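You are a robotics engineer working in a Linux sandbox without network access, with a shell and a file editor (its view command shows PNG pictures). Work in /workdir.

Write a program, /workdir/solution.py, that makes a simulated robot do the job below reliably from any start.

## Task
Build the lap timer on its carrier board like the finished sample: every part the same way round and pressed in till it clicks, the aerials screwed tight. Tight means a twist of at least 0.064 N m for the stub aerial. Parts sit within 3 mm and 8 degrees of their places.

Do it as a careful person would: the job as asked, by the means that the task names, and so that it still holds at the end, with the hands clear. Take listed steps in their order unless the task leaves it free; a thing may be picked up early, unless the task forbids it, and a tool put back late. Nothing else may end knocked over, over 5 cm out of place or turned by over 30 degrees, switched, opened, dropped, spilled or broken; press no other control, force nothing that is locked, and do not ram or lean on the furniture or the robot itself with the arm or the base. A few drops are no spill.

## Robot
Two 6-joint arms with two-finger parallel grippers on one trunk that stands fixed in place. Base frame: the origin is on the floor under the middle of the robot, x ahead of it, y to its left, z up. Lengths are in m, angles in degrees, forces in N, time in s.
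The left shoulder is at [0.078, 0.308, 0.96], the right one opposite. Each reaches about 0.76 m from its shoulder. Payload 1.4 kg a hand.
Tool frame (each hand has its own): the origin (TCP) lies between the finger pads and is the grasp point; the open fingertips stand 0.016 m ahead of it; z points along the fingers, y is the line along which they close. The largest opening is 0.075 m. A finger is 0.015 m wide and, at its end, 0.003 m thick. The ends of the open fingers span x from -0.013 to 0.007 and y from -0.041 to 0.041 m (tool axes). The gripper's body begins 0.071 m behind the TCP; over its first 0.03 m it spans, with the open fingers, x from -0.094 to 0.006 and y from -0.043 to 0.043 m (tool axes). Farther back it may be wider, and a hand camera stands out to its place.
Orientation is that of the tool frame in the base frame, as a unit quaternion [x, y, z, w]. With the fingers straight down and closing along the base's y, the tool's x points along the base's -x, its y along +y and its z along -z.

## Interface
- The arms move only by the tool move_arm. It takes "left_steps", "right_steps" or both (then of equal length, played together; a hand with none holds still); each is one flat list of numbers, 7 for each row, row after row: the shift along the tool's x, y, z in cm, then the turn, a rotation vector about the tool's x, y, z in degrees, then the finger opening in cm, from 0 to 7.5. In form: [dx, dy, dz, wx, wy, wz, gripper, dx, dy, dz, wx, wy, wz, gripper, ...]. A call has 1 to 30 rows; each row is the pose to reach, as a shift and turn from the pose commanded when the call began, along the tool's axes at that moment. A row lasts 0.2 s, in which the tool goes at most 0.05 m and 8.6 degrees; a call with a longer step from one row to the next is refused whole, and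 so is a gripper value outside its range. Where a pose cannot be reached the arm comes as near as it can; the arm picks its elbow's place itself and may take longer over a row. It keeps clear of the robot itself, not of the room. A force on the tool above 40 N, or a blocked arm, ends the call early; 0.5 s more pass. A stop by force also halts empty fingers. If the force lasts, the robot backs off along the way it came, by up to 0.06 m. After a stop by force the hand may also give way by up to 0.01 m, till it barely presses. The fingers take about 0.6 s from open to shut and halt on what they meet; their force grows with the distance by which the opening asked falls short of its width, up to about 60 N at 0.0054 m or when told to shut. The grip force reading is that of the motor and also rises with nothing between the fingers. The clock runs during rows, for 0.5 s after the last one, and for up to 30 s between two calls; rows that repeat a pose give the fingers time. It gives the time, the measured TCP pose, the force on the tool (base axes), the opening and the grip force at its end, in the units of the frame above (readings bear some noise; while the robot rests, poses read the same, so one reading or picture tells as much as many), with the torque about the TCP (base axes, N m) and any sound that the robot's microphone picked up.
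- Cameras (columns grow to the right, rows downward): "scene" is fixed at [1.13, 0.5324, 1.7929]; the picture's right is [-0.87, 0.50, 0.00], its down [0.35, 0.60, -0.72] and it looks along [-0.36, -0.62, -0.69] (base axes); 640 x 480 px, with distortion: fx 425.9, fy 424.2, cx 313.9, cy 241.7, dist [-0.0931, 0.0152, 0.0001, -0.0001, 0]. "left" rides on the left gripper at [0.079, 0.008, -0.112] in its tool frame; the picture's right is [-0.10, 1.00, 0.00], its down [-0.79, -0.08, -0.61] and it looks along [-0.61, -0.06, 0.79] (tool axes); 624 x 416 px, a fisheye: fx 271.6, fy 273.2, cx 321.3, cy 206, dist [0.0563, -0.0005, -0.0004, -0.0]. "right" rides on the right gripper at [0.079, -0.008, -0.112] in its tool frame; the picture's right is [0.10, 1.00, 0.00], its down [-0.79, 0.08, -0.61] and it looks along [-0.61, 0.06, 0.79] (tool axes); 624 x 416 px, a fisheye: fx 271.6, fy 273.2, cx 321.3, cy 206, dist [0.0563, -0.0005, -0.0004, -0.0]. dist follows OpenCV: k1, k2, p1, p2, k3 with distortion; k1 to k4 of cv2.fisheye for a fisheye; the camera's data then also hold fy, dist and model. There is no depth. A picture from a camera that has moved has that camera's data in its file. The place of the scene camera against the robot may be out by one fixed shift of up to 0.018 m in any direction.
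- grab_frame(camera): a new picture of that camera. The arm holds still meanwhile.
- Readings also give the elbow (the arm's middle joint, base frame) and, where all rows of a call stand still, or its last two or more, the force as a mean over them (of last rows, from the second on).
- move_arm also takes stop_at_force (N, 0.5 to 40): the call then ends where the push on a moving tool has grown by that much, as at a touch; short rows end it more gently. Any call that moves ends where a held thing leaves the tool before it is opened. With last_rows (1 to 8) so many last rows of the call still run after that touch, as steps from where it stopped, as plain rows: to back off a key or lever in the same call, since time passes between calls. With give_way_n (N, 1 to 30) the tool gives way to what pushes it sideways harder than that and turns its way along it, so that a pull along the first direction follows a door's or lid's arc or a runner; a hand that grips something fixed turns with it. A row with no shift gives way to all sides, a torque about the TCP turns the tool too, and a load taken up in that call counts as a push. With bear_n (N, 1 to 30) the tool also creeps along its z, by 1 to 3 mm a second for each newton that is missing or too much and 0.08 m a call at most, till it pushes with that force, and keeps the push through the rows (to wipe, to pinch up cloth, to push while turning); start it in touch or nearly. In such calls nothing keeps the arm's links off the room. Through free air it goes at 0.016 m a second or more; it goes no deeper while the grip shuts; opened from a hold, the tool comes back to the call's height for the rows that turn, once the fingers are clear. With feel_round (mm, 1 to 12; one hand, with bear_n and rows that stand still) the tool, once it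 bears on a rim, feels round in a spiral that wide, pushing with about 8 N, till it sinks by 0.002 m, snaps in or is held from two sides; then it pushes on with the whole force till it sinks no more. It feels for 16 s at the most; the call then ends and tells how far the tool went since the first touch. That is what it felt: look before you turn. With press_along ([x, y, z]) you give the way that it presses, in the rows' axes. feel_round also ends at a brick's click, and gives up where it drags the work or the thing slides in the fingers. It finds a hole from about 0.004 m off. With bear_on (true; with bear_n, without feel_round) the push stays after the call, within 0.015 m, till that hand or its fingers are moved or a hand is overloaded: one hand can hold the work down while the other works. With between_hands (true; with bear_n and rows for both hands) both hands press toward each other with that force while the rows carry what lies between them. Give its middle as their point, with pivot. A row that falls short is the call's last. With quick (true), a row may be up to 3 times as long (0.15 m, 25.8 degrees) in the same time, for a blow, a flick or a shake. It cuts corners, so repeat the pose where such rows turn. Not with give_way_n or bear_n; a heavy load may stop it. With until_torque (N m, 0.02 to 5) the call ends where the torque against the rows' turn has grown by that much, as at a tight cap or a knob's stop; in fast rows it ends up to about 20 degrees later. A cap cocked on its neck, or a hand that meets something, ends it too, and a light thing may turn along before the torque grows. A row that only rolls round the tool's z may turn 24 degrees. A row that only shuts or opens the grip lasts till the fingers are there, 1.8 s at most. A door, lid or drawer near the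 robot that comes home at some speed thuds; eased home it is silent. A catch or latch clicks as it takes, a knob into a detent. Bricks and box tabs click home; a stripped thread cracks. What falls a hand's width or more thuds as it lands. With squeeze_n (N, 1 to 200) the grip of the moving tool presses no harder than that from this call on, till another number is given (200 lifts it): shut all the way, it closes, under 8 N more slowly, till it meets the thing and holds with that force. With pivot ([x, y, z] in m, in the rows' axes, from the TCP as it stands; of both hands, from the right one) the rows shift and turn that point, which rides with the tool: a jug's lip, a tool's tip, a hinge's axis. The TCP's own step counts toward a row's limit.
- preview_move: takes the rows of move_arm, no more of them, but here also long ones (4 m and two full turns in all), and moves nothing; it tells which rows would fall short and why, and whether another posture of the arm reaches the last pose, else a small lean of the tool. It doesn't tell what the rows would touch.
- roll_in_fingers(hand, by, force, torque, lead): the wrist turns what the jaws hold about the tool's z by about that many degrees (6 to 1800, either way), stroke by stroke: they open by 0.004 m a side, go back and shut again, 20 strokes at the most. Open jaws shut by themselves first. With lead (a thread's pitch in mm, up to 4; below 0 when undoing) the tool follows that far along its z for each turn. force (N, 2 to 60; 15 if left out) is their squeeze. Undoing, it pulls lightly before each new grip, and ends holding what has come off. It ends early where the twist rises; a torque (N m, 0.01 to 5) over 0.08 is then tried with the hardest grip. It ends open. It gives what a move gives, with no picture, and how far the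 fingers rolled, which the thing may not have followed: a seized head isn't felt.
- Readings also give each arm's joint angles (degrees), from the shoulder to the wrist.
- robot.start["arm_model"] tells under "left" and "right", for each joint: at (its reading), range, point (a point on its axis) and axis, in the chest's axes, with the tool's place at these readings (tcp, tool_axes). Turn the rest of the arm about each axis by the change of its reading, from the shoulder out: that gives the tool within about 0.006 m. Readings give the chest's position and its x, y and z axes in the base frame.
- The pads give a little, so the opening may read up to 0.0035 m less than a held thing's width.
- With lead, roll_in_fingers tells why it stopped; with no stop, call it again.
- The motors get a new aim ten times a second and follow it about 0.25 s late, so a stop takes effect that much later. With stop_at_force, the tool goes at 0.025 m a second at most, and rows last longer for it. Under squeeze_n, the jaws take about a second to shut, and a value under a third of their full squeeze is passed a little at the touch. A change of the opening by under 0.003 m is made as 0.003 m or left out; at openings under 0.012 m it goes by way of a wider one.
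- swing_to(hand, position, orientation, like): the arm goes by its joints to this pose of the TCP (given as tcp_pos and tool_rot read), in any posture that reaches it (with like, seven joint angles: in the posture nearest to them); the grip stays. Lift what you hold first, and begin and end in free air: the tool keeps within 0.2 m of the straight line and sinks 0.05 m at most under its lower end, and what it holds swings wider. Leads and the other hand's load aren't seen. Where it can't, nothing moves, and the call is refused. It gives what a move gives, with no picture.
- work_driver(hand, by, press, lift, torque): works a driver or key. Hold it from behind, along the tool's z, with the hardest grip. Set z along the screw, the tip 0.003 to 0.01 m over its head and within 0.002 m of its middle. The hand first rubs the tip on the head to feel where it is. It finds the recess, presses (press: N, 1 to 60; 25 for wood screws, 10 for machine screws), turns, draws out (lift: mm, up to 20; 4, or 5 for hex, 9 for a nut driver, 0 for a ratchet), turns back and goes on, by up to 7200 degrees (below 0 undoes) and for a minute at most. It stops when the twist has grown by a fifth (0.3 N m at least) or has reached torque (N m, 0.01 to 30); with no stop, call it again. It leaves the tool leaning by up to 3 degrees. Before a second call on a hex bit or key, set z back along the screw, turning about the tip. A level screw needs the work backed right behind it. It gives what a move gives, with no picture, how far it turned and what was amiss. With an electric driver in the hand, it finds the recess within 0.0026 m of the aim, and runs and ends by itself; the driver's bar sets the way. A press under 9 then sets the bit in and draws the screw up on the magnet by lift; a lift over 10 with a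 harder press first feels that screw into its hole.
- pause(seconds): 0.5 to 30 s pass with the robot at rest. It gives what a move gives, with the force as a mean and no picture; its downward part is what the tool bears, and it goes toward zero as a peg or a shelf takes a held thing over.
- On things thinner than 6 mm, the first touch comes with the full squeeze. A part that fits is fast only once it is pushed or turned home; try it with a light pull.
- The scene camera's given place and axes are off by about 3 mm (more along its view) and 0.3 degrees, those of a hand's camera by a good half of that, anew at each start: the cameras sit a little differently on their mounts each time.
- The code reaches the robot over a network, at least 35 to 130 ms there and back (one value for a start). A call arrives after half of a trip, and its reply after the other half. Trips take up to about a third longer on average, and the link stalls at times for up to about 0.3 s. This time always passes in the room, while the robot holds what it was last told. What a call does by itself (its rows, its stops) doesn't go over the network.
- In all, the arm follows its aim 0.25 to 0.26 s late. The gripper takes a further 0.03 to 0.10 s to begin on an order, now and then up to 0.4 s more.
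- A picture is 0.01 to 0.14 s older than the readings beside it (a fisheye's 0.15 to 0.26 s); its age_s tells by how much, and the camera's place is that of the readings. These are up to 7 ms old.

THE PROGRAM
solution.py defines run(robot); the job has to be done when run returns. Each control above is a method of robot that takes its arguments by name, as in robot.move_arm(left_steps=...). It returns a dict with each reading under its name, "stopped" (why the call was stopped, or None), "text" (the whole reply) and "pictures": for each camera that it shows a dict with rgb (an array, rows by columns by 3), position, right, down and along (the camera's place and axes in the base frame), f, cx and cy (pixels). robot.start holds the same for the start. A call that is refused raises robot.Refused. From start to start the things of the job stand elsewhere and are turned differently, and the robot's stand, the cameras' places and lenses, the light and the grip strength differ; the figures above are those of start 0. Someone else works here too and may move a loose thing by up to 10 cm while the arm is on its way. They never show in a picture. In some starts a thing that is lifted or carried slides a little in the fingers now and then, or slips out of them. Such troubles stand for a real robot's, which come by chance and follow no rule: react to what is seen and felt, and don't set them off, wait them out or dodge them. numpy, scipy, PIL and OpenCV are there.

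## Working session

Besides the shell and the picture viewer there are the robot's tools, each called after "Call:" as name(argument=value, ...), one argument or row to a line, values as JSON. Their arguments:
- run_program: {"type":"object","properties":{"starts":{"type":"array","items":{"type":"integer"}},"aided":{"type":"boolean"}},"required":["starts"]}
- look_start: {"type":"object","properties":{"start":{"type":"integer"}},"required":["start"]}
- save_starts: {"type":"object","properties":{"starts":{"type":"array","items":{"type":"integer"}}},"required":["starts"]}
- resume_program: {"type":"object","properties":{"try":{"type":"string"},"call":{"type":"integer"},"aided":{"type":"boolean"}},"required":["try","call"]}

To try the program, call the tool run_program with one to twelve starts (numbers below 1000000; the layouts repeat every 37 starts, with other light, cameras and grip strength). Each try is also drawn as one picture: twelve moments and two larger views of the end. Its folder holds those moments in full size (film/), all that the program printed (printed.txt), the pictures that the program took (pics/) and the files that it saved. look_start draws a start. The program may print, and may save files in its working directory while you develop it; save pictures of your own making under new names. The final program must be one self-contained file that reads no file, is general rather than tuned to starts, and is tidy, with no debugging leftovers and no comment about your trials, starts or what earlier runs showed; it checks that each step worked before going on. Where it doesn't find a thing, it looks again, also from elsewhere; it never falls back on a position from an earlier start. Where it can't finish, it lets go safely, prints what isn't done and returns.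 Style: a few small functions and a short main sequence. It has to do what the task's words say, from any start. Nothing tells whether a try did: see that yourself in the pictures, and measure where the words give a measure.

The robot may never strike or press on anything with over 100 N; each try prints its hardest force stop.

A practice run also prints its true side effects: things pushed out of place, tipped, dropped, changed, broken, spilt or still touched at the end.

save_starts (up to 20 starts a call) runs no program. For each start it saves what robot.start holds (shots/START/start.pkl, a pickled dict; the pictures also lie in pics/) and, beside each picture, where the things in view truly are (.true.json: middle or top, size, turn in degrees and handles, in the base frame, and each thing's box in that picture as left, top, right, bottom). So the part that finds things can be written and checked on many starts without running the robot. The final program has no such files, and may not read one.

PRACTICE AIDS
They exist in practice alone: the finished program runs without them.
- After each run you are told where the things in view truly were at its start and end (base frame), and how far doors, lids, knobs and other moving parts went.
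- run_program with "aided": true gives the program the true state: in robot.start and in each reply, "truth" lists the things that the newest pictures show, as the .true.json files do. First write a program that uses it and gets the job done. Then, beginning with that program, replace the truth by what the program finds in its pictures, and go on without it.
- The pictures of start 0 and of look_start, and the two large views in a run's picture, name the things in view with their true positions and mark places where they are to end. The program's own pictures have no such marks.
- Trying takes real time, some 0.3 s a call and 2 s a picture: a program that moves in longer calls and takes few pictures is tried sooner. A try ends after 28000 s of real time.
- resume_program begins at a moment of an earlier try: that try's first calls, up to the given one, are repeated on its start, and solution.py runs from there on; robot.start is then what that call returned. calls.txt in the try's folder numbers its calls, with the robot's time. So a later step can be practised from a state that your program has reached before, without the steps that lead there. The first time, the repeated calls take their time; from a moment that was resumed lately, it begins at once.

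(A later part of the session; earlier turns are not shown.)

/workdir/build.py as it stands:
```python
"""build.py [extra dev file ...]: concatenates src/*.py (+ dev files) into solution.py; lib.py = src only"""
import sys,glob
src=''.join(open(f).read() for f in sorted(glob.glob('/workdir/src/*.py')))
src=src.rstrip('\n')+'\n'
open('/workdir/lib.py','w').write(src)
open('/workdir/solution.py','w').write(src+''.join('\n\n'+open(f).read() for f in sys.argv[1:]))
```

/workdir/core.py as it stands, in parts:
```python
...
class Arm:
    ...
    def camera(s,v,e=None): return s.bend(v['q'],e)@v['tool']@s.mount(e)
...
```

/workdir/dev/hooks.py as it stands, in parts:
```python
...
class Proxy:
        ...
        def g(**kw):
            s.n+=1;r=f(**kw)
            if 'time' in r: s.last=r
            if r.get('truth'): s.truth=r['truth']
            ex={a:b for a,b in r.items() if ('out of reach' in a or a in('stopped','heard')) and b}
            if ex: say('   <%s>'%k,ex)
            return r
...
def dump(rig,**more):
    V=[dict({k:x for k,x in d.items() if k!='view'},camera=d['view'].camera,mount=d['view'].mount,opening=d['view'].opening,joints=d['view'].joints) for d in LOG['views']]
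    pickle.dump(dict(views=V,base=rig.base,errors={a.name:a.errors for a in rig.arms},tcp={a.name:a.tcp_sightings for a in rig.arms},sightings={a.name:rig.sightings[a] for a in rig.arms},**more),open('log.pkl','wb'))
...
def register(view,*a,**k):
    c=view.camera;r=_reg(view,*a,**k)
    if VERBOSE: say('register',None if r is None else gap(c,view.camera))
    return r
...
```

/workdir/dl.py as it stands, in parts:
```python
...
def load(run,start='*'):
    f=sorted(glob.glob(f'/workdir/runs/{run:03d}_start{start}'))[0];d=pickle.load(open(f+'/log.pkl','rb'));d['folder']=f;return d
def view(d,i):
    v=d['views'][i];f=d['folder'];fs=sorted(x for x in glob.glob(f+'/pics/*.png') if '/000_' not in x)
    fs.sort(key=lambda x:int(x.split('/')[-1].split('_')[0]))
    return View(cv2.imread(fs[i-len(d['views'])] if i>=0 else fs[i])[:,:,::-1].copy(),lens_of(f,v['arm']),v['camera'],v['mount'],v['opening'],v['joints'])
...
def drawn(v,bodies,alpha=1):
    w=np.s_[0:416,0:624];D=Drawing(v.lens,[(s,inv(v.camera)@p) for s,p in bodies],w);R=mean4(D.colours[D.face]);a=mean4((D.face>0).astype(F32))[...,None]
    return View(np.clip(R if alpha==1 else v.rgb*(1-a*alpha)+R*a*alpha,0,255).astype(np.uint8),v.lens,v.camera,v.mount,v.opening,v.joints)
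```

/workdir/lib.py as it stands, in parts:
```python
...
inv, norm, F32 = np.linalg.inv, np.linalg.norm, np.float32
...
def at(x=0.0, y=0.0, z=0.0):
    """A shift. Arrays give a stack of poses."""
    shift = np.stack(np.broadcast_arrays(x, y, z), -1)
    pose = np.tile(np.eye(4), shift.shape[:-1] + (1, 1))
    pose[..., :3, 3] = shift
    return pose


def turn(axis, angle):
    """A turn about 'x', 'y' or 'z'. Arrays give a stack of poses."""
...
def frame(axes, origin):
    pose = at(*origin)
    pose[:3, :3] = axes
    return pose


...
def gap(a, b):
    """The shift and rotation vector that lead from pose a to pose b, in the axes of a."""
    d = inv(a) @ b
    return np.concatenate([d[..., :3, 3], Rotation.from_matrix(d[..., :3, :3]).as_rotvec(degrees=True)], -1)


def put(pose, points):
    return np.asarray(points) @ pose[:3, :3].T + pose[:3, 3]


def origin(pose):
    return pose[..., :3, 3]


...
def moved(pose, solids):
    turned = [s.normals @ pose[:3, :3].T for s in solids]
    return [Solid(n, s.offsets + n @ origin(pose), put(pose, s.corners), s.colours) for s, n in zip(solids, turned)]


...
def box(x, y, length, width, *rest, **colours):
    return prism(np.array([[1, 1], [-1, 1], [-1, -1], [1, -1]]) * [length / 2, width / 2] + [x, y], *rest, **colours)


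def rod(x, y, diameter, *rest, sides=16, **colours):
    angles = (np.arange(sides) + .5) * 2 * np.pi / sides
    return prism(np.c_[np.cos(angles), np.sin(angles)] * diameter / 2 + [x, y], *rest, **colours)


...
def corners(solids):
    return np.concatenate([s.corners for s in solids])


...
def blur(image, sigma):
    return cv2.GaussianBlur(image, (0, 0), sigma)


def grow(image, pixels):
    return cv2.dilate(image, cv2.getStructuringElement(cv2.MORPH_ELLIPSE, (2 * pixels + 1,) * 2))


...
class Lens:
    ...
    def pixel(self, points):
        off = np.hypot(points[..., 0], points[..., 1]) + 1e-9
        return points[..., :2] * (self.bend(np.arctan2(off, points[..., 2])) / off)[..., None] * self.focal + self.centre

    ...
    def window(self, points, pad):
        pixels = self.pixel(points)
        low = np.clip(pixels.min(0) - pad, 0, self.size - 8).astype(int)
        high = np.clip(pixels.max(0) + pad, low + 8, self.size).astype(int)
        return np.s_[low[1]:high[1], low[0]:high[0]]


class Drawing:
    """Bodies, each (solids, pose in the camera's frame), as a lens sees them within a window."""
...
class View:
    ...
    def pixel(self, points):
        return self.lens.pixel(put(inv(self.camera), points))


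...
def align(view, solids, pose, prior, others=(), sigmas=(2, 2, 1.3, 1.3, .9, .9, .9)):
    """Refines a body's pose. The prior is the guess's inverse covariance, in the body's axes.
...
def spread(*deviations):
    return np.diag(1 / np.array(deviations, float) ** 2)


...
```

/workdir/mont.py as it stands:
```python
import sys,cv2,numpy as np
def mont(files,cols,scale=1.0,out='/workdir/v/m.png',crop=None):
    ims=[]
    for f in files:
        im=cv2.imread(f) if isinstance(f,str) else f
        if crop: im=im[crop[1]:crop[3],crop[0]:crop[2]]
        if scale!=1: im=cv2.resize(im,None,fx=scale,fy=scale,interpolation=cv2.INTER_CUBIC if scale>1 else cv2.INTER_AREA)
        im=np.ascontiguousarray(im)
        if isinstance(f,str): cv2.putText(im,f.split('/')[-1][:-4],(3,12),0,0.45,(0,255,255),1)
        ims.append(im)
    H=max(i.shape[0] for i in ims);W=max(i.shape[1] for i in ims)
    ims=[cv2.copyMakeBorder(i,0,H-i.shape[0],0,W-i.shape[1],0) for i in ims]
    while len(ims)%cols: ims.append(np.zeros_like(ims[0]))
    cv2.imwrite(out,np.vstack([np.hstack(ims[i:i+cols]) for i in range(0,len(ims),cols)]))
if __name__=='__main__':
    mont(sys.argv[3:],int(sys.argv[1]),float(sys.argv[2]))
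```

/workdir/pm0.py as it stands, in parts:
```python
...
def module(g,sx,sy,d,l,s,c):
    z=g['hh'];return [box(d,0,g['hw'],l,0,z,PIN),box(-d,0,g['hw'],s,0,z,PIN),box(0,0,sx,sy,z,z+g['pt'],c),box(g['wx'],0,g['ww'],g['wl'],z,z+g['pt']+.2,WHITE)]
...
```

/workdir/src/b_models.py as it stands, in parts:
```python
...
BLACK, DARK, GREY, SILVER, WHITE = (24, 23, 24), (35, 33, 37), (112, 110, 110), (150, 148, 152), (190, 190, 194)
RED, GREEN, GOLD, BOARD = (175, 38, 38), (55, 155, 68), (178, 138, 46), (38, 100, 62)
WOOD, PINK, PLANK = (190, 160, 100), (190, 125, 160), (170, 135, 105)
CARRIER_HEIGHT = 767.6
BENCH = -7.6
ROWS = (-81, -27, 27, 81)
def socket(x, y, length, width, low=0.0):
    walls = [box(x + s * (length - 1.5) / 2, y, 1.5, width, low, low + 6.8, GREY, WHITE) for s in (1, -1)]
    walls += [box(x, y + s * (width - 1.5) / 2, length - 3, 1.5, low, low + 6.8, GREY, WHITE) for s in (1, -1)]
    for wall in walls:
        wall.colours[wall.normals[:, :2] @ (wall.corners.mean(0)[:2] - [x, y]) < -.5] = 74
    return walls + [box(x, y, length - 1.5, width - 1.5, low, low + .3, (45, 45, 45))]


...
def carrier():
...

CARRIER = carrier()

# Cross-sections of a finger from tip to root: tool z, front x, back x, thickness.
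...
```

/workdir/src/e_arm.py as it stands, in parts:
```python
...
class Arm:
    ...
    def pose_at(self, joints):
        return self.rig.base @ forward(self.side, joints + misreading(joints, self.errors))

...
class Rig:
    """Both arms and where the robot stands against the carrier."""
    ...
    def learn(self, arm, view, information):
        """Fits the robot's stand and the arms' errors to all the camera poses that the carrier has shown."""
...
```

View /workdir/v/m.png

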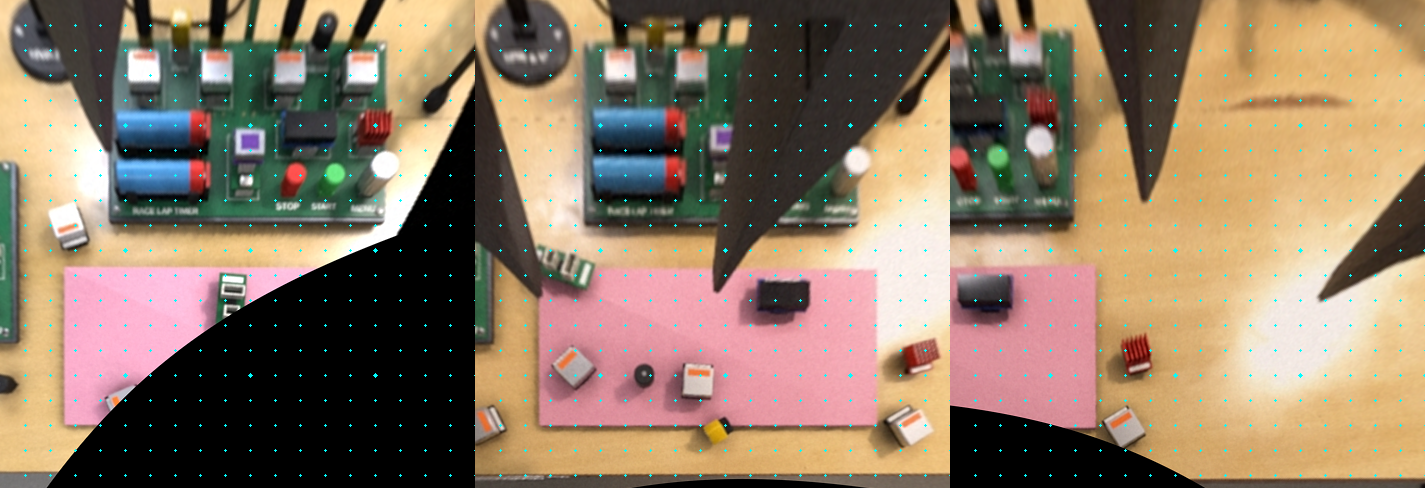

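```bash
cd /workdir; python - <<'E'
s=open('src/b_models.py').read()
a,b=s.split("CARRIER = carrier()\n")
mid='''def module(length, width, spacing, far, near, colour, strip):
    """A module's two headers, its board and its white strip, which marks the +x end."""
    x, along, across = strip
    return [box(spacing, 0, 4.5, far, 0, 6.4, BLACK), box(-spacing, 0, 4.5, near, 0, 6.4, BLACK),
            box(0, 0, length, width, 6.4, 8, colour), box(x, 0, along, across, 6.4, 8.2, WHITE)]


@dataclass(eq=False)
class Kind:
    """A sort of part. Its origin is the middle of its underside; a cell's is its minus end."""
    name: str
    solids: list
    seats: list       # its poses on the finished board
    size: tuple
    symmetry: int     # how many turns about z look and fit alike
    holds: tuple      # heights at which it may be gripped
    floor: float      # how low the fingertips may reach on it when it goes in
    rim: float        # how far over its seat it rests when it misses
    round: bool = True


LOGGER_SOCKETS = socket(8, 0, 8.05, 17.7, 8.1) + socket(-8, 0, 8.05, 11.7, 8.1)
FINS = [box(-3, y * 3.53, 17.2, 1.15, 8, 16, MAROON, RED) for y in range(-2, 3)]
RECEIVER = Kind('video receiver', module(28, 24, 10, 18, 11, BLACK, (11.66, 3.3, 20))
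                + [box(-2.05, 0, 21.3, 22.1, 8, 15, SILVER), box(4.4, 0, 5, 17, 8, 15.1, ORANGE)],
                [at(30, y) for y in ROWS], (28, 24, 15), 1, (10,), 1.5, 6.8, False)
PROCESSOR = Kind('processor', module(48, 22, 19, 16, 10, BOARD, (19, 4.15, 16.4)) + LOGGER_SOCKETS
                 + [box(-20.1, 0, 6.8, 8.3, 8, 10.8, SILVER), box(.4, 0, 8.7, 8.7, 8, 9, BLACK)],
                 [at(-32, 4)], (48, 22, 14.9), 1, (9,), 1.5, 6.8, False)
LOGGER = Kind('logger', module(24, 22, 8, 15, 9, PURPLE, (9.3, 3.3, 18.7))
              + [box(-2.16, 0, 16.5, 20.8, 8, 13, SILVER), box(-2, 0, 11, 13.1, 8, 13.1, PURPLE)],
              [at(-32, 4, 8.1)], (24, 22, 13), 1, (10,), 1.5, 6.8, False)
DISPLAY = Kind('display', module(26, 40, 9, 26, 14, NAVY, (10.6, 3.1, 28.5)) + [box(-2.3, 0, 20, 38.9, 8, 14, BLACK)],
               [at(-10, -44)], (26, 40, 14), 1, (10,), 1.5, 6.8, False)
POWER = Kind('power module', module(24, 20, 8, 15, 9, RED, (9.1, 3.3, 16.6)) + FINS + [box(-3, 0, 17.2, 14, 8, 10, MAROON)],
             [at(-10, -93)], (24, 20, 16), 1, (10,), 1.5, 6.8, False)
BUZZER = Kind('buzzer', [box(0, 0, 10, 10, 0, 6.8, BLACK), rod(0, 0, 16, 6.8, 17, DARK), rod(0, 0, 3.3, 7, 17.1, GREY)],
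              [at(58, -54)], (16, 16, 17), 4, (13.5,), 7.2, 6.8)
FUSE = Kind('fuse', [box(0, 0, 9, 11, 0, 6.8, DARK), box(0, 0, 12, 14, 6.8, 20, YELLOW)],
            [at(58, 54)], (12, 14, 20), 2, (15,), 7.2, 6.8, False)
CELL = Kind('cell', [rod(0, 0, 18, 0, 53.9, BLUE), rod(0, 0, 18.1, 53.9, 64.2, RED), rod(0, 0, 7, 60, 65.5, SILVER)],
            [at(x, 100.5, 10.8) @ turn('x', 90) for x in (-14, -50)], (18, 18, 65), 24, (32.5,), -99, 12)
AERIAL = Kind('stub aerial', [rod(0, 0, 11.4, 0, 8.15, GOLD), rod(0, 0, 5.5, -.1, 5, BLACK),
                              rod(0, 0, 13, 8.15, 47.6, DARK), rod(0, 0, 7.5, 40, 50, DARK)],
              [at(58, y, 5.9) for y in ROWS], (13, 13, 50), 24, (26, 37), 10, 4.9)
STOP_CAP, START_CAP = (Kind(name, [rod(0, 0, 14, 0, 11, colour), rod(0, 0, 4.4, -.1, 5, BLACK)],
                            [at(-50, y, 4.8)], (14, 14, 11), 24, (7.5,), -1, 3.7)
                       for name, colour, y in (('red key cap', RED, -32), ('green key cap', GREEN, -61)))
KNOB = Kind('menu knob', [rod(0, 0, 19, 0, 15, SILVER), rod(0, 0, 6.5, -.1, 5, BLACK)],
            [at(-50, -93, 8)], (19, 19, 15), 24, (9,), -1, 8)
KINDS = (FUSE, BUZZER, AERIAL, RECEIVER, POWER, DISPLAY, PROCESSOR, LOGGER, CELL, KNOB, START_CAP, STOP_CAP)


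def kit_tray():
    solids = [box(-38, 234, 200, 166, BENCH, 2.4, PLANK)] + [rod(42, y, 5, 0, 8.4, SILVER) for y in (168, 212, 256, 300)]
    for x in (-16, -68):
        solids += [box(x, 234, 18.5, 64, 0, 4.4, PLANK)]
        solids += [box(x + a, 234 + b, 2.6, 8, 0, 13.4, PLANK) for a in (10.7, -10.7) for b in (24, -24)]
    return solids


CARRIER = carrier()
TABLE = box(20, -180, 400, 1050, -30, BENCH, (90, 60, 45), WOOD)
MAT = box(-76.5, -286.5, 125, 269, BENCH, -1.6, PINK)
TRAY = kit_tray()
SAMPLE = moved(at(95, -297.5), CARRIER + [s for k in KINDS for seat in k.seats for s in moved(seat, k.solids)])
'''
a=a.replace("WOOD, PINK, PLANK =","ORANGE, YELLOW, MAROON = (200, 90, 35), (195, 152, 25), (75, 14, 14)\nPURPLE, NAVY, BLUE = (78, 42, 140), (22, 50, 120), (60, 125, 185)\nWOOD, PINK, PLANK =")
open('src/b_models.py','w').write(a+mid+b)
E
python build.py; cat > t1.py <<'E'
from dl import *
import time
for st in (1,2,5,14,21,34):
    d=load(21,st);out=[]
    for i,name,S in((5,'sample',SAMPLE),(6,'sample',SAMPLE),(6,'mat',[MAT]),(7,'mat',[MAT]),(18,'tray',TRAY),(20,'tray',TRAY),(17,'table',[TABLE]),(18,'table',[TABLE])):
        v=view(d,i);T,H,a=align(v,S,np.eye(4),spread(5,5,.01,.001,.001,.001),[(CARRIER,np.eye(4))],(3,3,2,2,1.3,1.3,.9,.9));out.append(f'{name}{origin(T)[:2]}')
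    print(st,*out)
E
python t1.py
```

```text
1 sample[ 1.32 -0.68] sample[ 1.19 -0.76] mat[0.18 1.71] mat[-0.18  1.74] tray[1.94 7.83] tray[0.5  6.13] table[0.11 2.98] table[1.33 2.07]
2 sample[ 1.28 -0.87] sample[ 1.15 -0.39] mat[0.9  1.37] mat[0.33 0.99] tray[ 1.08 -1.18] tray[1.85 0.41] table[0.38 4.89] table[2.49 3.82]
5 sample[ 1.38 -0.45] sample[ 1.43 -0.59] mat[-0.17  1.85] mat[-0.87  1.58] tray[ 1.98 -1.33] tray[ 1.57 -0.45] table[1.04 4.73] table[1.25 5.53]
14 sample[ 1.76 -0.2 ] sample[ 1.79 -0.63] mat[-0.8   1.74] mat[ 0.15 -0.68] tray[-1.11 -0.1 ] tray[-2.19  0.63] table[-1.13  5.51] table[-1.07  3.78]
21 sample[ 1.72 -1.09] sample[ 1.5 -0.8] mat[-0.17  1.84] mat[-0.15  1.63] tray[1.94 3.73] tray[1.27 3.64] table[-0.18  2.92] table[1.26 1.81]
34 sample[ 1.27 -1.17] sample[ 1.34 -1.02] mat[-0.48  2.35] mat[-0.63  1.09] tray[-0.44  0.1 ] tray[-1.26  1.11] table[-0.93  6.16] table[0.25 0.54]
```

```bash
cd /workdir; sed -i 's/at(95, -297.5)/at(96.4, -298.2)/; s/box(-76.5, -286.5, 125, 269/box(-76.7, -285, 125, 270/; s/TABLE = box(20, -180, 400, 1050/TABLE = box(20.5, -176, 400, 1050/' src/b_models.py
cat > src/d_detect.py <<'E'
# ---------------------------------------------------------------- finding loose parts

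PITCH = 1.5  # mm between the samples of a patch
MAP_START, MAP_SIZE = np.array([-340, -800]), (600, 1400)


@dataclass(eq=False)
class Part:
    kind: Kind
    pose: np.ndarray
    quality: float = 1.0
    refused: list = field(default_factory=list)  # hand poses that did not get hold of it

    @property
    def middle(self):
        return put(self.pose, [0, 0, self.kind.size[2] / 2])

    @property
    def solids(self):
        return moved(self.pose, self.kind.solids)


def height_map(solids, ground=None):
    """The height of the solids over each square millimetre."""
    heights = np.full(MAP_SIZE, -200, F32) if ground is None else ground.copy()
    for solid in solids:
        low = np.clip(np.floor(solid.corners.min(0)[:2]) - MAP_START, 0, MAP_SIZE).astype(int)
        high = np.clip(np.ceil(solid.corners.max(0)[:2]) + 1 - MAP_START, 0, MAP_SIZE).astype(int)
        x, y = np.ogrid[low[0]:high[0], low[1]:high[1]]
        top, bottom = np.inf, -np.inf
        for (a, b, c), offset in zip(solid.normals, solid.offsets):
            level = (offset - a * (x + MAP_START[0]) - b * (y + MAP_START[1])) / (c if abs(c) > 1e-6 else 1e-6)
            top, bottom = (top, np.maximum(bottom, level)) if c < -1e-6 else (np.minimum(top, level), bottom)
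        cells = heights[low[0]:high[0], low[1]:high[1]]
        np.maximum(cells, np.where(top >= bottom, top, -200), out=cells)
    return heights


def height_at(heights, points):
    rows, columns = (np.clip(points[..., i] - (MAP_START[i] - .5), 0, MAP_SIZE[i] - 1).astype(int) for i in (0, 1))
    return heights[rows, columns]


def rests(kind):
    """The ways in which a part can lie on a level top, the usual ones first."""
    sides = [turn('y', 90) @ turn('z', spin) for spin in ((0,) if kind.round else (0, 90, 180, 270)[:4 // kind.symmetry])]
    ways = [np.eye(4), turn('y', 180), *sides]
    if kind in (CELL, AERIAL):
        ways = [sides[0], ways[0]]
    ways = [way @ at(z=-kind.size[2] / 2) for way in ways]
    return [at(z=-put(way, corners(kind.solids))[:, 2].min()) @ way for way in ways]


def tones(rgb):
    """Brightness and two colour differences, all logarithmic."""
    return np.log(np.asarray(rgb, F32) + 15) @ np.array([[.33, .9, .45], [.34, -.9, .45], [.33, 0, -.9]], F32)


def unlike(seen, colour, darker, brighter):
    """From 0 where a tone could be this colour in some light to 1 where it can't."""
    strength = norm(colour[1:]) + 1e-6
    along = seen[..., 1:] @ colour[1:] / strength - strength
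    across = seen[..., 1:] @ (colour[:0:-1] * [1, -1]) / strength
    light = seen[..., 0] - colour[0]
    off = np.maximum(np.maximum(-light - darker, light - brighter), 0)
    return np.minimum((along / (.25 + .45 * strength)) ** 2 + (across / (.25 + .15 * strength)) ** 2 + (off / .45) ** 2, 1)


class Scan:
    """A picture parted into bench and things, in which parts are sought one after the other."""

    def __init__(self, view, tray, ground, held=()):
        self.view, self.ground = view, ground
        eye = inv(view.camera)
        tops = ([TABLE], [MAT], tray)
        bodies = [(solids, eye) for solids in (*tops, FIXTURES)] + [(part.solids, eye) for part in held]
        drawing = Drawing(view.lens, bodies, np.s_[0:view.lens.size[1], 0:view.lens.size[0]])
        body = drawing.body[drawing.face[:, :, 0]]
        self.points = put(view.camera, np.moveaxis(drawing.rays[..., 0], 0, -1) / (drawing.nearness[..., :1] + 1e-6))
        self.known = view.clear & (grow(np.uint8((body < 0) | (body > 2)), 1) == 0)
        image = blur(view.rgb.astype(F32), .6)
        areas = [(self.known & (body == i), colour) for i, colour in enumerate((WOOD, PINK, PLANK))]
        areas = [(area, colour, np.median(image[area], 0)) for area, colour in areas if area.sum() > 300]
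        gain = np.average([usual / colour for _, colour, usual in areas] + [np.ones(3)], 0,
                          [area.sum() for area, _, _ in areas] + [1])
        self.tones = tones(image / gain)
        self.thing = self.known.astype(F32)
        for area, _, usual in areas:
            near = grow(np.uint8(area), 4) > 0
            self.thing[near] = np.minimum(self.thing, self.unlike_top(area, tones(usual / gain)))[near]
        self.taken = np.zeros_like(self.thing)

    def unlike_top(self, area, usual):
        """How much each pixel differs from this top as it looks nearby, in glare or in shade."""
        shaded = unlike(self.tones, usual, .5, .2) * 2
        plain = area * (shaded < .6)
        for _ in range(5):
            weight = (plain * area).astype(F32)
            local = (blur(self.tones * weight[..., None], 5) + usual * 1e-3) / (blur(weight, 5) + 1e-3)[..., None]
            differs = (((self.tones - local) / [.3, .22, .25]) ** 2).sum(2)
            plain = (differs < .3) | (shaded < .3)
        return np.minimum(np.minimum(differs, shaded), 1)

    def patch(self, point):
        """Samples the picture on a plane through the point that faces the camera."""
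        along = point - origin(self.view.camera)
        across = np.cross(along, [.01, 0, 1])
        axes = np.stack([across, np.cross(along, across), along], 1)
        self.plane = frame(axes / norm(axes, axis=0), point)
        steps = np.arange(-36, 37) * PITCH
        grid = put(self.plane, np.stack(np.broadcast_arrays(steps, steps[:, None], 0), -1))
        pixels = self.view.pixel(grid).astype(F32)
        seen, thing, known, taken = (cv2.remap(image.astype(F32), pixels, None, cv2.INTER_LINEAR)
                                     for image in (self.tones, self.thing, self.known, self.taken))
        self.sample, self.gains = (seen, thing, known, taken), {}

    def gain(self, colour, upward):
        """What each sample of the patch says for a face of this colour."""
        if (colour, upward) not in self.gains:
            seen, thing, known, taken = self.sample
            misfit = unlike(seen, tones(colour), *((.15, .35) if upward else (.55, .15)))
            self.gains[colour, upward] = (thing - .8 * misfit) * known * (1 - taken) - .3 * taken - .05 * (1 - known)
        return self.gains[colour, upward]

    def match(self, kind, turns, reach):
        """For each of a part's orientations its best score in the patch, its shift there and its area."""
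        half = int(norm(kind.size) / 2 / PITCH)
        reach = min(reach, 36 - half)
        steps = np.arange(-half, half + 1) * PITCH
        to_part = np.swapaxes(turns[:, :3, :3], 1, 2) @ self.plane[:3, :3]
        grid = np.stack(np.broadcast_arrays(steps, steps[:, None]), 0).reshape(2, -1).astype(F32)
        depth, face = np.full((len(turns), grid.shape[1]), np.inf, F32), np.full((len(turns), grid.shape[1]), -1)
        looks = {}
        for solid in kind.solids:
            normals = (solid.normals @ to_part).astype(F32)
            offsets = (solid.offsets - solid.normals[:, 2] * kind.size[2] / 2).astype(F32)
            cuts = (offsets[:, None] - normals[..., :2] @ grid) / (normals[..., 2:] + F32(1e-6))
            front = normals[..., 2:] + F32(1e-6) < 0
            entries = np.where(front, cuts, -np.inf)
            entry = entries.max(1)
            hit = (entry < np.where(front, np.inf, cuts).min(1)) & (entry < depth)
            ids = np.array([[looks.setdefault((tuple(colour), bool(up)), len(looks)) for colour, up in zip(solid.colours, ups)]
                            for ups in turns[:, 2, :3] @ solid.normals.T > .5])
            depth[hit], face[hit] = entry[hit], np.take_along_axis(ids, entries.argmax(1), 1)[hit]
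        scores, edge = 0, 36 - half - reach
        for look, index in looks.items():
            gain = self.gain(*look)[edge:73 - edge, edge:73 - edge].astype(F32)
            shifted = np.lib.stride_tricks.sliding_window_view(gain, (2 * half + 1,) * 2).reshape(-1, grid.shape[1])
            scores = scores + (face == index).astype(F32) @ shifted.T
        shifts = (np.stack(np.divmod(scores.argmax(1), 2 * reach + 1)[::-1], 1) - reach) * PITCH
        return scores.max(1), shifts, (face >= 0).sum(1)

    def rest_on_ground(self, kind, attitude, shift):
        """The pose in which the part lies on the ground, on the line of sight through this shift."""
        eye, middle = origin(self.view.camera), put(self.plane, [*shift, 0])
        points = put(attitude, corners(kind.solids) - [0, 0, kind.size[2] / 2])
        for _ in range(2):
            under = np.maximum(height_at(self.ground, middle + points * [.6, .6, 1]), BENCH)
            level = attitude[2, :3].max() > .995 or attitude[2, :3].min() < -.995
            height = (np.median(under) if level else under.min()) - points[:, 2].min()
            middle = eye + (middle - eye) * (height - eye[2]) / (middle[2] - eye[2])
        return at(*middle) @ attitude @ at(z=-kind.size[2] / 2)

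    def guesses(self, kind, reach=12):
        """The likeliest few orientations of a part in the patch: (score, orientation, shift)."""
        yaws = turn('z', np.arange(0, 360, 20))
        ways = [frame(way[:3, :3], (0, 0, 0)) for way in rests(kind)]
        turns = [(yaws[:len(yaws) // kind.symmetry + 1] if abs(way[2, 2]) > .5 else yaws) @ way for way in ways]
        odds = np.concatenate([np.full(len(t), 1 if i == 0 or kind.round or kind is FUSE else .9) for i, t in enumerate(turns)])
        turns = np.concatenate(turns)
        scores, shifts, _ = self.match(kind, turns, reach)
        return [(scores[i] * odds[i], turns[i], shifts[i]) for i in np.argsort(-scores * odds)[:3]]

    def polish(self, kind, attitude, shift):
        """Turns and tilts a guess to its best score. Gives the score and the part."""
        self.patch(self.rest_on_ground(kind, attitude, shift)[:3] @ [0, 0, kind.size[2] / 2, 1])
        start, up = attitude, attitude[2, :3]
        for size in (16, 10, 10, 6, 3):
            turns = np.array([start] + [turn(axis, size * way) @ attitude for axis in 'zxy' for way in (1, -1)] + [attitude])
            scores, shifts, areas = self.match(kind, turns, 3)
            tilts = np.degrees(np.arccos(np.clip(turns[:, 2, :3] @ up, -1, 1)))
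            scores = scores - areas * (.015 * (tilts > 1) + .0012 * tilts)
            best = scores.argmax()
            attitude = turns[best]
        return scores[best], Part(kind, self.rest_on_ground(kind, attitude, shifts[best]), scores[best] / areas[best])

    def best_part(self, point, kinds):
        self.patch(point)
        plane = self.plane
        guesses = sorted(((*guess, kind) for kind in kinds for guess in self.guesses(kind)), key=lambda g: -g[0])
        results = []
        for score, attitude, shift, kind in guesses[:6]:
            if score > max(.75 * guesses[0][0], 15):
                self.plane = plane
                results.append(self.polish(kind, attitude, shift))
        return max(results, key=lambda r: r[0])[1] if results else None

    def parts(self, kinds, centre, radius):
        """All parts of these kinds that lie within the radius."""
        x, y = self.points[..., 0], self.points[..., 1]
        open_ground = (np.hypot(x - centre[0], y - centre[1]) < radius) & (x < 130) & (y > -640)
        sigma = 4.5 * self.view.lens.focal[0] / norm(centre - origin(self.view.camera))
        found = []
        for _ in range(30):
            heat = blur(self.thing * (1 - self.taken), sigma) * open_ground
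            peak = np.unravel_index(heat.argmax(), heat.shape)
            if heat[peak] < .4:
                break
            sight = self.points[peak] - origin(self.view.camera)
            part = self.best_part(self.points[peak] + sight * 7 / sight[2], kinds)
            if part and part.quality > .35:
                outline = cv2.convexHull(self.view.pixel(corners(part.solids)).round().astype(np.int32))
                cv2.fillConvexPoly(self.taken, outline, 1)
                found.append(part)
                if self.taken[peak]:
                    continue
            open_ground &= norm(self.points - self.points[peak], axis=-1) > 9
        return found


E
python - <<'E'
s=open('/workdir/src/b_models.py').read()
s=s.replace("for s in moved(seat, k.solids)])\n","""for s in moved(seat, k.solids)])
SIGN = [rod(168, -143, 72, BENCH, 2, DARK), box(170, -143, 30, 110, BENCH, 130, DARK)]
SCALE, DRONE = box(180, 250, 172, 152, BENCH, 8, DARK), box(200, -520, 190, 170, BENCH, 90, DARK)
FIXTURES = CARRIER + SAMPLE + SIGN + [SCALE, DRONE]
""")
open('/workdir/src/b_models.py','w').write(s)
E
python build.py; cat > t1.py <<'E'
from dl import *
import time,sys
st=int(sys.argv[1]);d=load(21,st);ims=[]
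for i in map(int,sys.argv[2:]):
    v=view(d,i);c=d['views'][i]['cam0'];v.camera=c;t=time.time();ctr=origin(c)+(-origin(c)[2])*(r:=(c@turn('x',19))[:3,2])/r[2]
    register(v,SAMPLE if ctr[1]<-150 else CARRIER);t1=time.time()
    G=height_map([TABLE,MAT,TRAY[0]]);S=Scan(v,TRAY,G);t2=time.time();P=S.parts(KINDS,ctr,170);print(i,np.round([t1-t,t2-t1,time.time()-t2],1),[(p.kind.name[:8],round(float(p.quality),2)) for p in P])
    ims+=[v.rgb[:260,:,::-1],np.uint8(np.dstack([S.thing*255,S.thing*255,np.maximum(S.thing*255,~S.known*70)]))[:260],drawn(v,[(p.kind.solids,p.pose) for p in P]).rgb[:260,:,::-1]]
mont(ims,3,.8)
E
python t1.py 5 7 9 18 19
```

```text
7 [0.4 0.4 3. ] [('processo', 0.48), ('video re', 0.41), ('video re', 0.42), ('buzzer', 0.38)]
9 [0.2 0.3 3.1] [('display', 0.73), ('logger', 0.53), ('fuse', 0.55), ('video re', 0.47)]
18 [0.3 0.4 4.1] [('cell', 0.74), ('cell', 0.67), ('stub aer', 0.48), ('stub aer', 0.56), ('stub aer', 0.64), ('green ke', 0.7), ('menu kno', 0.63), ('red key ', 0.7), ('stub aer', 0.38)]
19 [0.3 0.3 2.6] [('cell', 0.86), ('cell', 0.7), ('stub aer', 0.41), ('stub aer', 0.48), ('stub aer', 0.37), ('menu kno', 0.53)]
```

View /workdir/v/m.png

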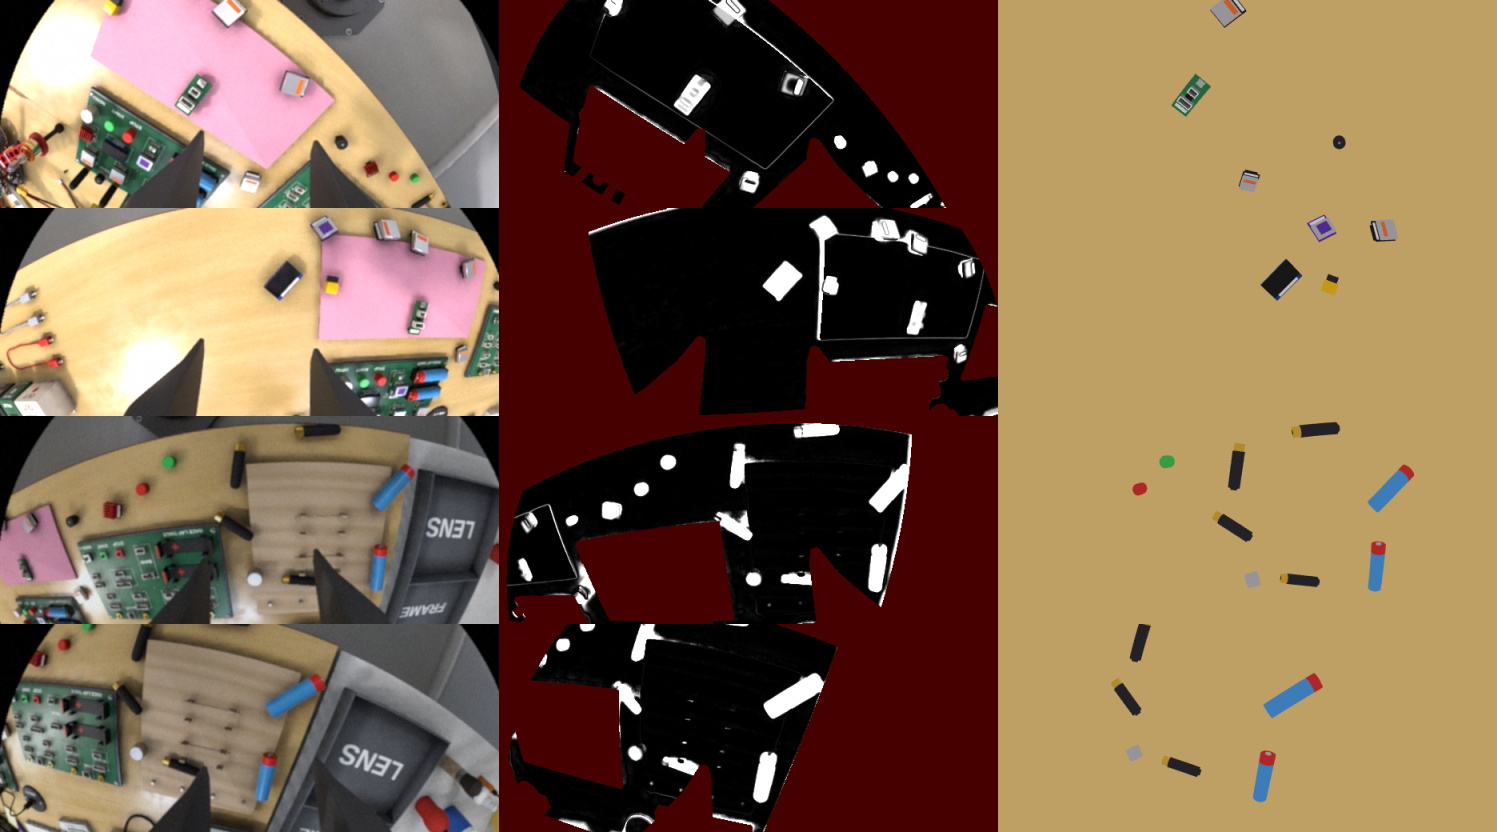

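```bash
cd /workdir; cat >> dl.py <<'E'
class FakeRobot:
    Refused=ValueError
    def __init__(s,d):
        st=int(d['folder'].split('start')[-1]);s.start=common_dev.start(st%37)
def rig_of(d):
    rig=Rig(FakeRobot(d));rig.base=d['base']
    for a in rig.arms: a.errors=d['errors'][a.name];a.tcp_sightings=d['tcp'][a.name];rig.sightings[a]=list(d['sightings'][a.name])
    return rig
NAMES={'video receiver module':RECEIVER,'green processor module':PROCESSOR,'purple logger module':LOGGER,'blue display module':DISPLAY,'red power module':POWER,'round buzzer':BUZZER,'yellow fuse':FUSE,'round cell':CELL,'stub aerial':AERIAL,'red key cap':STOP_CAP,'green key cap':START_CAP,'menu knob':KNOB}
def centre_of(v):
    c=v.camera;r=(c@turn('x',19))[:3,2];return origin(c)-origin(c)[2]*r/r[2]
E
cat > t2.py <<'E'
from dl import *
out=[]
for st in (1,2,5,14,21,34):
    d=load(21,st);rig=rig_of(d);a=rig.arms[1];j,B,W=rig.sightings[a].pop()
    v=view(d,16);v.camera=inv(B);rig.learn(a,v,W.T@W*4);print(st,gap(np.eye(4),inv(rig.base)),rig.arms[0].errors[:6],a.errors[:6])
    res=[]
    for i in [*range(5,12),*range(17,23)]:
        v=view(d,i);a=rig.arms[i>12];v.mount=a.mount(a.errors);v.camera=c=a.pose_at(v.joints)@v.mount
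        ok=register(v,SAMPLE if centre_of(v)[1]<-150 else CARRIER);res.append(norm(gap(c,v.camera)[:3]).round(1) if ok is not None else None)
        T=[(NAMES[t['name']],put(rig.base,np.multiply(t['centre'],1e3)),t['yaw'],t['tilt']) for t in d['views'][i]['truth'] if t['name'] in NAMES]
        out.append((st,i,v.camera,v.mount,[(k.name,*r) for k,*r in T]))
    print(res)
pickle.dump(out,open('survey.pkl','wb'))
E
python t2.py
cat > t3.py <<'E'
from dl import *
import collections,sys
G=height_map([TABLE,MAT,TRAY[0]]);St=collections.defaultdict(list);Bg=collections.defaultdict(list);fits=[]
for st,i,cam,mount,T in pickle.load(open('survey.pkl','rb')):
    if i in(6,8,10,20,22): continue
    v=view(load(21,st),i);v.camera=cam;S=Scan(v,TRAY,G)
    for nm,m in (('wood',abs(S.points[...,2]+7.6)<.1),('pink',abs(S.points[...,2]+1.6)<.1),('plank',abs(S.points[...,2]-2.4)<.1)):
        if (m&S.known).sum()>3000: Bg[nm].append(np.exp(np.median(S.tones[m&S.known],0)@inv(np.array([[.33,.9,.45],[.34,-.9,.45],[.33,0,-.9]])))-15)
    for p in S.parts(KINDS,centre_of(v),130):
        P,H,a=align(v,p.kind.solids,p.pose,spread(4,4,3,5,5,10));fits.append((st,i,p.kind.name,p.pose,P,a,p.quality))
        w=v.lens.window(put(inv(cam)@P,corners(p.kind.solids)),2);D=Drawing(v.lens,[(p.kind.solids,inv(cam)@P)],w)
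        key=np.c_[D.colours,(D.normals@P[2,:3])>.5];u,k=np.unique(key,axis=0,return_inverse=True);k=k.ravel()[D.face]
        for j,c in enumerate(u):
            m=(cv2.erode(np.uint8((k==j).all(2)&(D.face>0).all(2)),np.ones((2,2),np.uint8))>0)&v.clear[w]
            if m.sum()>5: St[p.kind.name,tuple(c.astype(int))].append(np.median(S.tones[w][m],0))
pickle.dump(fits,open('fits.pkl','wb'))
M=inv(np.array([[.33,.9,.45],[.34,-.9,.45],[.33,0,-.9]]))
for k,x in Bg.items(): print(k,np.median(x,0),np.std(x,0))
for k,x in sorted(St.items()):
    if len(x)>3: print(k[0][:9],k[1],len(x),(np.exp(np.median(x,0)@M)-15).round().astype(int),np.std(x,0))
E
python t3.py
```

```text
1 [505.11   1.93 767.6    0.     0.    -0.05] [-0.44  1.46 -1.83 -0.35 -0.84  0.12] [-0.61  1.12 -1.08 -0.67  0.4   0.5 ]
[6.0, 1.5, 6.5, 4.3, 7.3, 5.5, 8.1, 2.3, 2.4, 4.5, 3.6, 4.1, 3.4]
2 [456.8  -63.86 767.6    0.     0.    -2.17] [-2.82  0.85 -0.7   0.42 -0.32 -0.24] [ 2.29  0.92 -1.68 -3.49  2.61  1.02]
[8.1, 2.0, 5.8, 6.6, 6.1, 7.9, 9.5, 2.1, 7.2, 5.0, 3.0, 5.1, 3.0]
5 [510.87 139.3  767.6    0.     0.    -1.47] [-1.88  0.88 -0.82  0.69  0.3   0.37] [ 0.78  0.34 -0.96 -3.04 -0.87 -0.89]
[5.9, 1.7, 5.5, 6.0, 11.5, 6.4, 9.6, 2.8, 5.8, 4.9, 3.4, 7.1, 3.5]
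14 [651.32  34.51 767.6    0.     0.    -1.47] [-2.74 -0.08  0.8   0.73 -2.57  1.78] [ 0.63  0.78 -0.9  -1.63 -1.53  2.31]
[5.3, 1.6, 9.6, 3.5, 7.7, 7.3, 6.6, 2.7, 0.6, 3.7, 1.3, 5.7, 1.7]
21 [547.81  -8.74 767.6    0.     0.    -0.88] [-2.27  2.1  -2.18  4.06 -1.15 -1.15] [ 1.01  1.09 -1.35 -0.33  0.37 -0.14]
[6.7, 1.2, 9.4, 12.6, 13.6, 10.6, 15.6, 2.2, 2.9, 2.5, 1.2, 7.2, 1.3]
34 [607.07 -66.94 767.6    0.     0.    -1.58] [-1.33  0.83 -1.24  0.31  2.01  1.  ] [ 1.27  0.27 -0.72 -3.97  0.21  1.99]
[6.1, 1.5, 7.7, 9.4, 5.9, 4.8, 6.4, 2.1, 1.8, 3.3, 2.5, None, 1.9]
wood [183.14 150.76  99.87] [6.68 7.37 5.89]
pink [196.99 136.54 149.24] [14.65 10.09 12.68]
plank [172.97 144.67 109.62] [6.77 5.11 3.61]
buzzer (35, 33, 37, 0) 5 [39 31 28] [0.2  0.08 0.12]
buzzer (35, 33, 37, 1) 12 [47 44 42] [0.1  0.03 0.05]
cell (60, 125, 185, 0) 30 [ 51  89 112] [0.2  0.16 0.17]
cell (60, 125, 185, 1) 31 [ 66 128 165] [0.07 0.04 0.03]
cell (150, 148, 152, 0) 5 [112  84  61] [0.17 0.04 0.03]
cell (175, 38, 38, 0) 23 [128  32  23] [0.17 0.19 0.08]
cell (175, 38, 38, 1) 29 [186  50  42] [0.09 0.08 0.07]
display (22, 50, 120, 1) 6 [39 52 91] [0.19 0.12 0.25]
display (24, 23, 24, 0) 6 [41 33 41] [0.15 0.09 0.16]
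display (24, 23, 24, 1) 9 [29 28 30] [0.12 0.03 0.04]
display (190, 190, 194, 1) 5 [145 143 145] [0.1  0.01 0.03]
fuse (35, 33, 37, 0) 6 [39 31 24] [0.15 0.06 0.15]
fuse (35, 33, 37, 1) 9 [43 38 34] [0.11 0.06 0.03]
fuse (195, 152, 25, 0) 10 [138 106  28] [0.1  0.02 0.3 ]
fuse (195, 152, 25, 1) 12 [178 144  39] [0.12 0.03 0.32]
green key (55, 155, 68, 0) 9 [41 75 28] [0.15 0.1  0.08]
green key (55, 155, 68, 1) 10 [ 73 180  83] [0.1  0.15 0.04]
logger (78, 42, 140, 1) 7 [ 89  52 125] [0.1  0.04 0.03]
logger (150, 148, 152, 1) 7 [135 128 131] [0.14 0.01 0.02]
logger (190, 190, 194, 1) 6 [173 166 165] [0.13 0.01 0.02]
menu knob (150, 148, 152, 0) 16 [147 137 127] [0.27 0.03 0.06]
menu knob (150, 148, 152, 1) 17 [210 205 193] [0.23 0.02 0.02]
power mod (75, 14, 14, 0) 7 [71  8  6] [0.18 0.1  0.07]
power mod (175, 38, 38, 1) 8 [123  43  31] [0.21 0.08 0.1 ]
power mod (190, 190, 194, 1) 7 [178 155 144] [0.12 0.07 0.04]
processor (24, 23, 24, 1) 7 [27 27 24] [0.31 0.01 0.02]
processor (38, 100, 62, 1) 9 [45 77 53] [0.16 0.1  0.02]
processor (45, 45, 45, 1) 5 [23 26 17] [0.32 0.04 0.05]
processor (74, 74, 74, 0) 7 [84 79 70] [0.23 0.01 0.02]
processor (112, 110, 110, 0) 7 [90 87 76] [0.19 0.01 0.02]
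processor (150, 148, 152, 1) 8 [135 130 119] [0.22 0.01 0.04]
processor (190, 190, 194, 1) 8 [205 206 193] [0.08 0.02 0.02]
red key c (175, 38, 38, 0) 8 [133  47  29] [0.24 0.08 0.03]
red key c (175, 38, 38, 1) 9 [200  48  39] [0.07 0.07 0.04]
stub aeri (24, 23, 24, 0) 6 [37 21  4] [0.36 0.03 0.16]
stub aeri (35, 33, 37, 0) 29 [32 26 20] [0.21 0.03 0.07]
stub aeri (35, 33, 37, 1) 44 [36 33 33] [0.11 0.01 0.02]
stub aeri (178, 138, 46, 0) 21 [116  80  30] [0.14 0.02 0.07]
stub aeri (178, 138, 46, 1) 43 [150 116  51] [0.22 0.03 0.1 ]
video rec (24, 23, 24, 0) 4 [51 41 31] [0.1  0.   0.02]
video rec (24, 23, 24, 1) 4 [61 53 50] [0.26 0.08 0.07]
video rec (150, 148, 152, 0) 15 [122 109 100] [0.11 0.03 0.07]
video rec (150, 148, 152, 1) 21 [185 179 174] [0.17 0.02 0.03]
video rec (190, 190, 194, 1) 20 [166 159 149] [0.16 0.02 0.03]
video rec (200, 90, 35, 1) 21 [204 107  57] [0.09 0.08 0.16]
```

```bash
cd /workdir; cat > t4.py <<'E'
from dl import *
F=pickle.load(open('fits.pkl','rb'));K={k.name:k for k in KINDS}
for st in (1,2,5,14,21,34):
    d=load(21,st);A=[];Bm=[]
    for s,i,name,P0,P,a,q in F:
        if s!=st: continue
        m=Part(K[name],P).middle;T=[np.multiply(t['centre'],1e3) for t in d['views'][i]['truth'] if NAMES.get(t['name']) is K[name]]
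        for t in T:
            if norm(put(d['base'],t)-m)<22: A.append(t);Bm.append(m)
    A,Bm=np.array(A),np.array(Bm)
    f=lambda x:(put(inv(at(*x[:3])@turn('z',x[3])),A)-Bm).ravel();r=least_squares(f,[*origin(inv(d['base'])),0],loss='soft_l1');e=f(r.x).reshape(-1,3)
    print(st,len(A),r.x,gap(np.eye(4),inv(d['base']))[[0,1,5]],np.median(abs(e),0),abs(e).max(0))
E
python t4.py
```

```text
1 26 [501.43  -0.21 767.7    0.25] [505.04   1.99  -0.09] [1.22 1.23 2.64] [5.76 3.82 4.64]
2 24 [451.46 -50.99 768.78   0.08] [456.79 -63.98  -2.17] [1.03 1.16 2.  ] [7.14 4.83 8.52]
5 21 [502.98 148.96 768.73  -0.28] [511.12 139.34  -1.5 ] [2.7  0.98 2.09] [5.96 5.61 5.14]
14 26 [652.08  49.58 767.97   0.12] [651.31  34.54  -1.52] [1.35 1.4  1.8 ] [7.02 6.06 6.18]
21 24 [551.09   0.26 768.92   0.22] [547.37  -9.43  -1.01] [1.32 1.53 2.43] [11.24  5.45  8.11]
34 21 [604.74 -52.53 767.12  -0.36] [606.7  -66.52  -1.5 ] [0.97 1.07 2.64] [5.17 9.02 5.  ]
```

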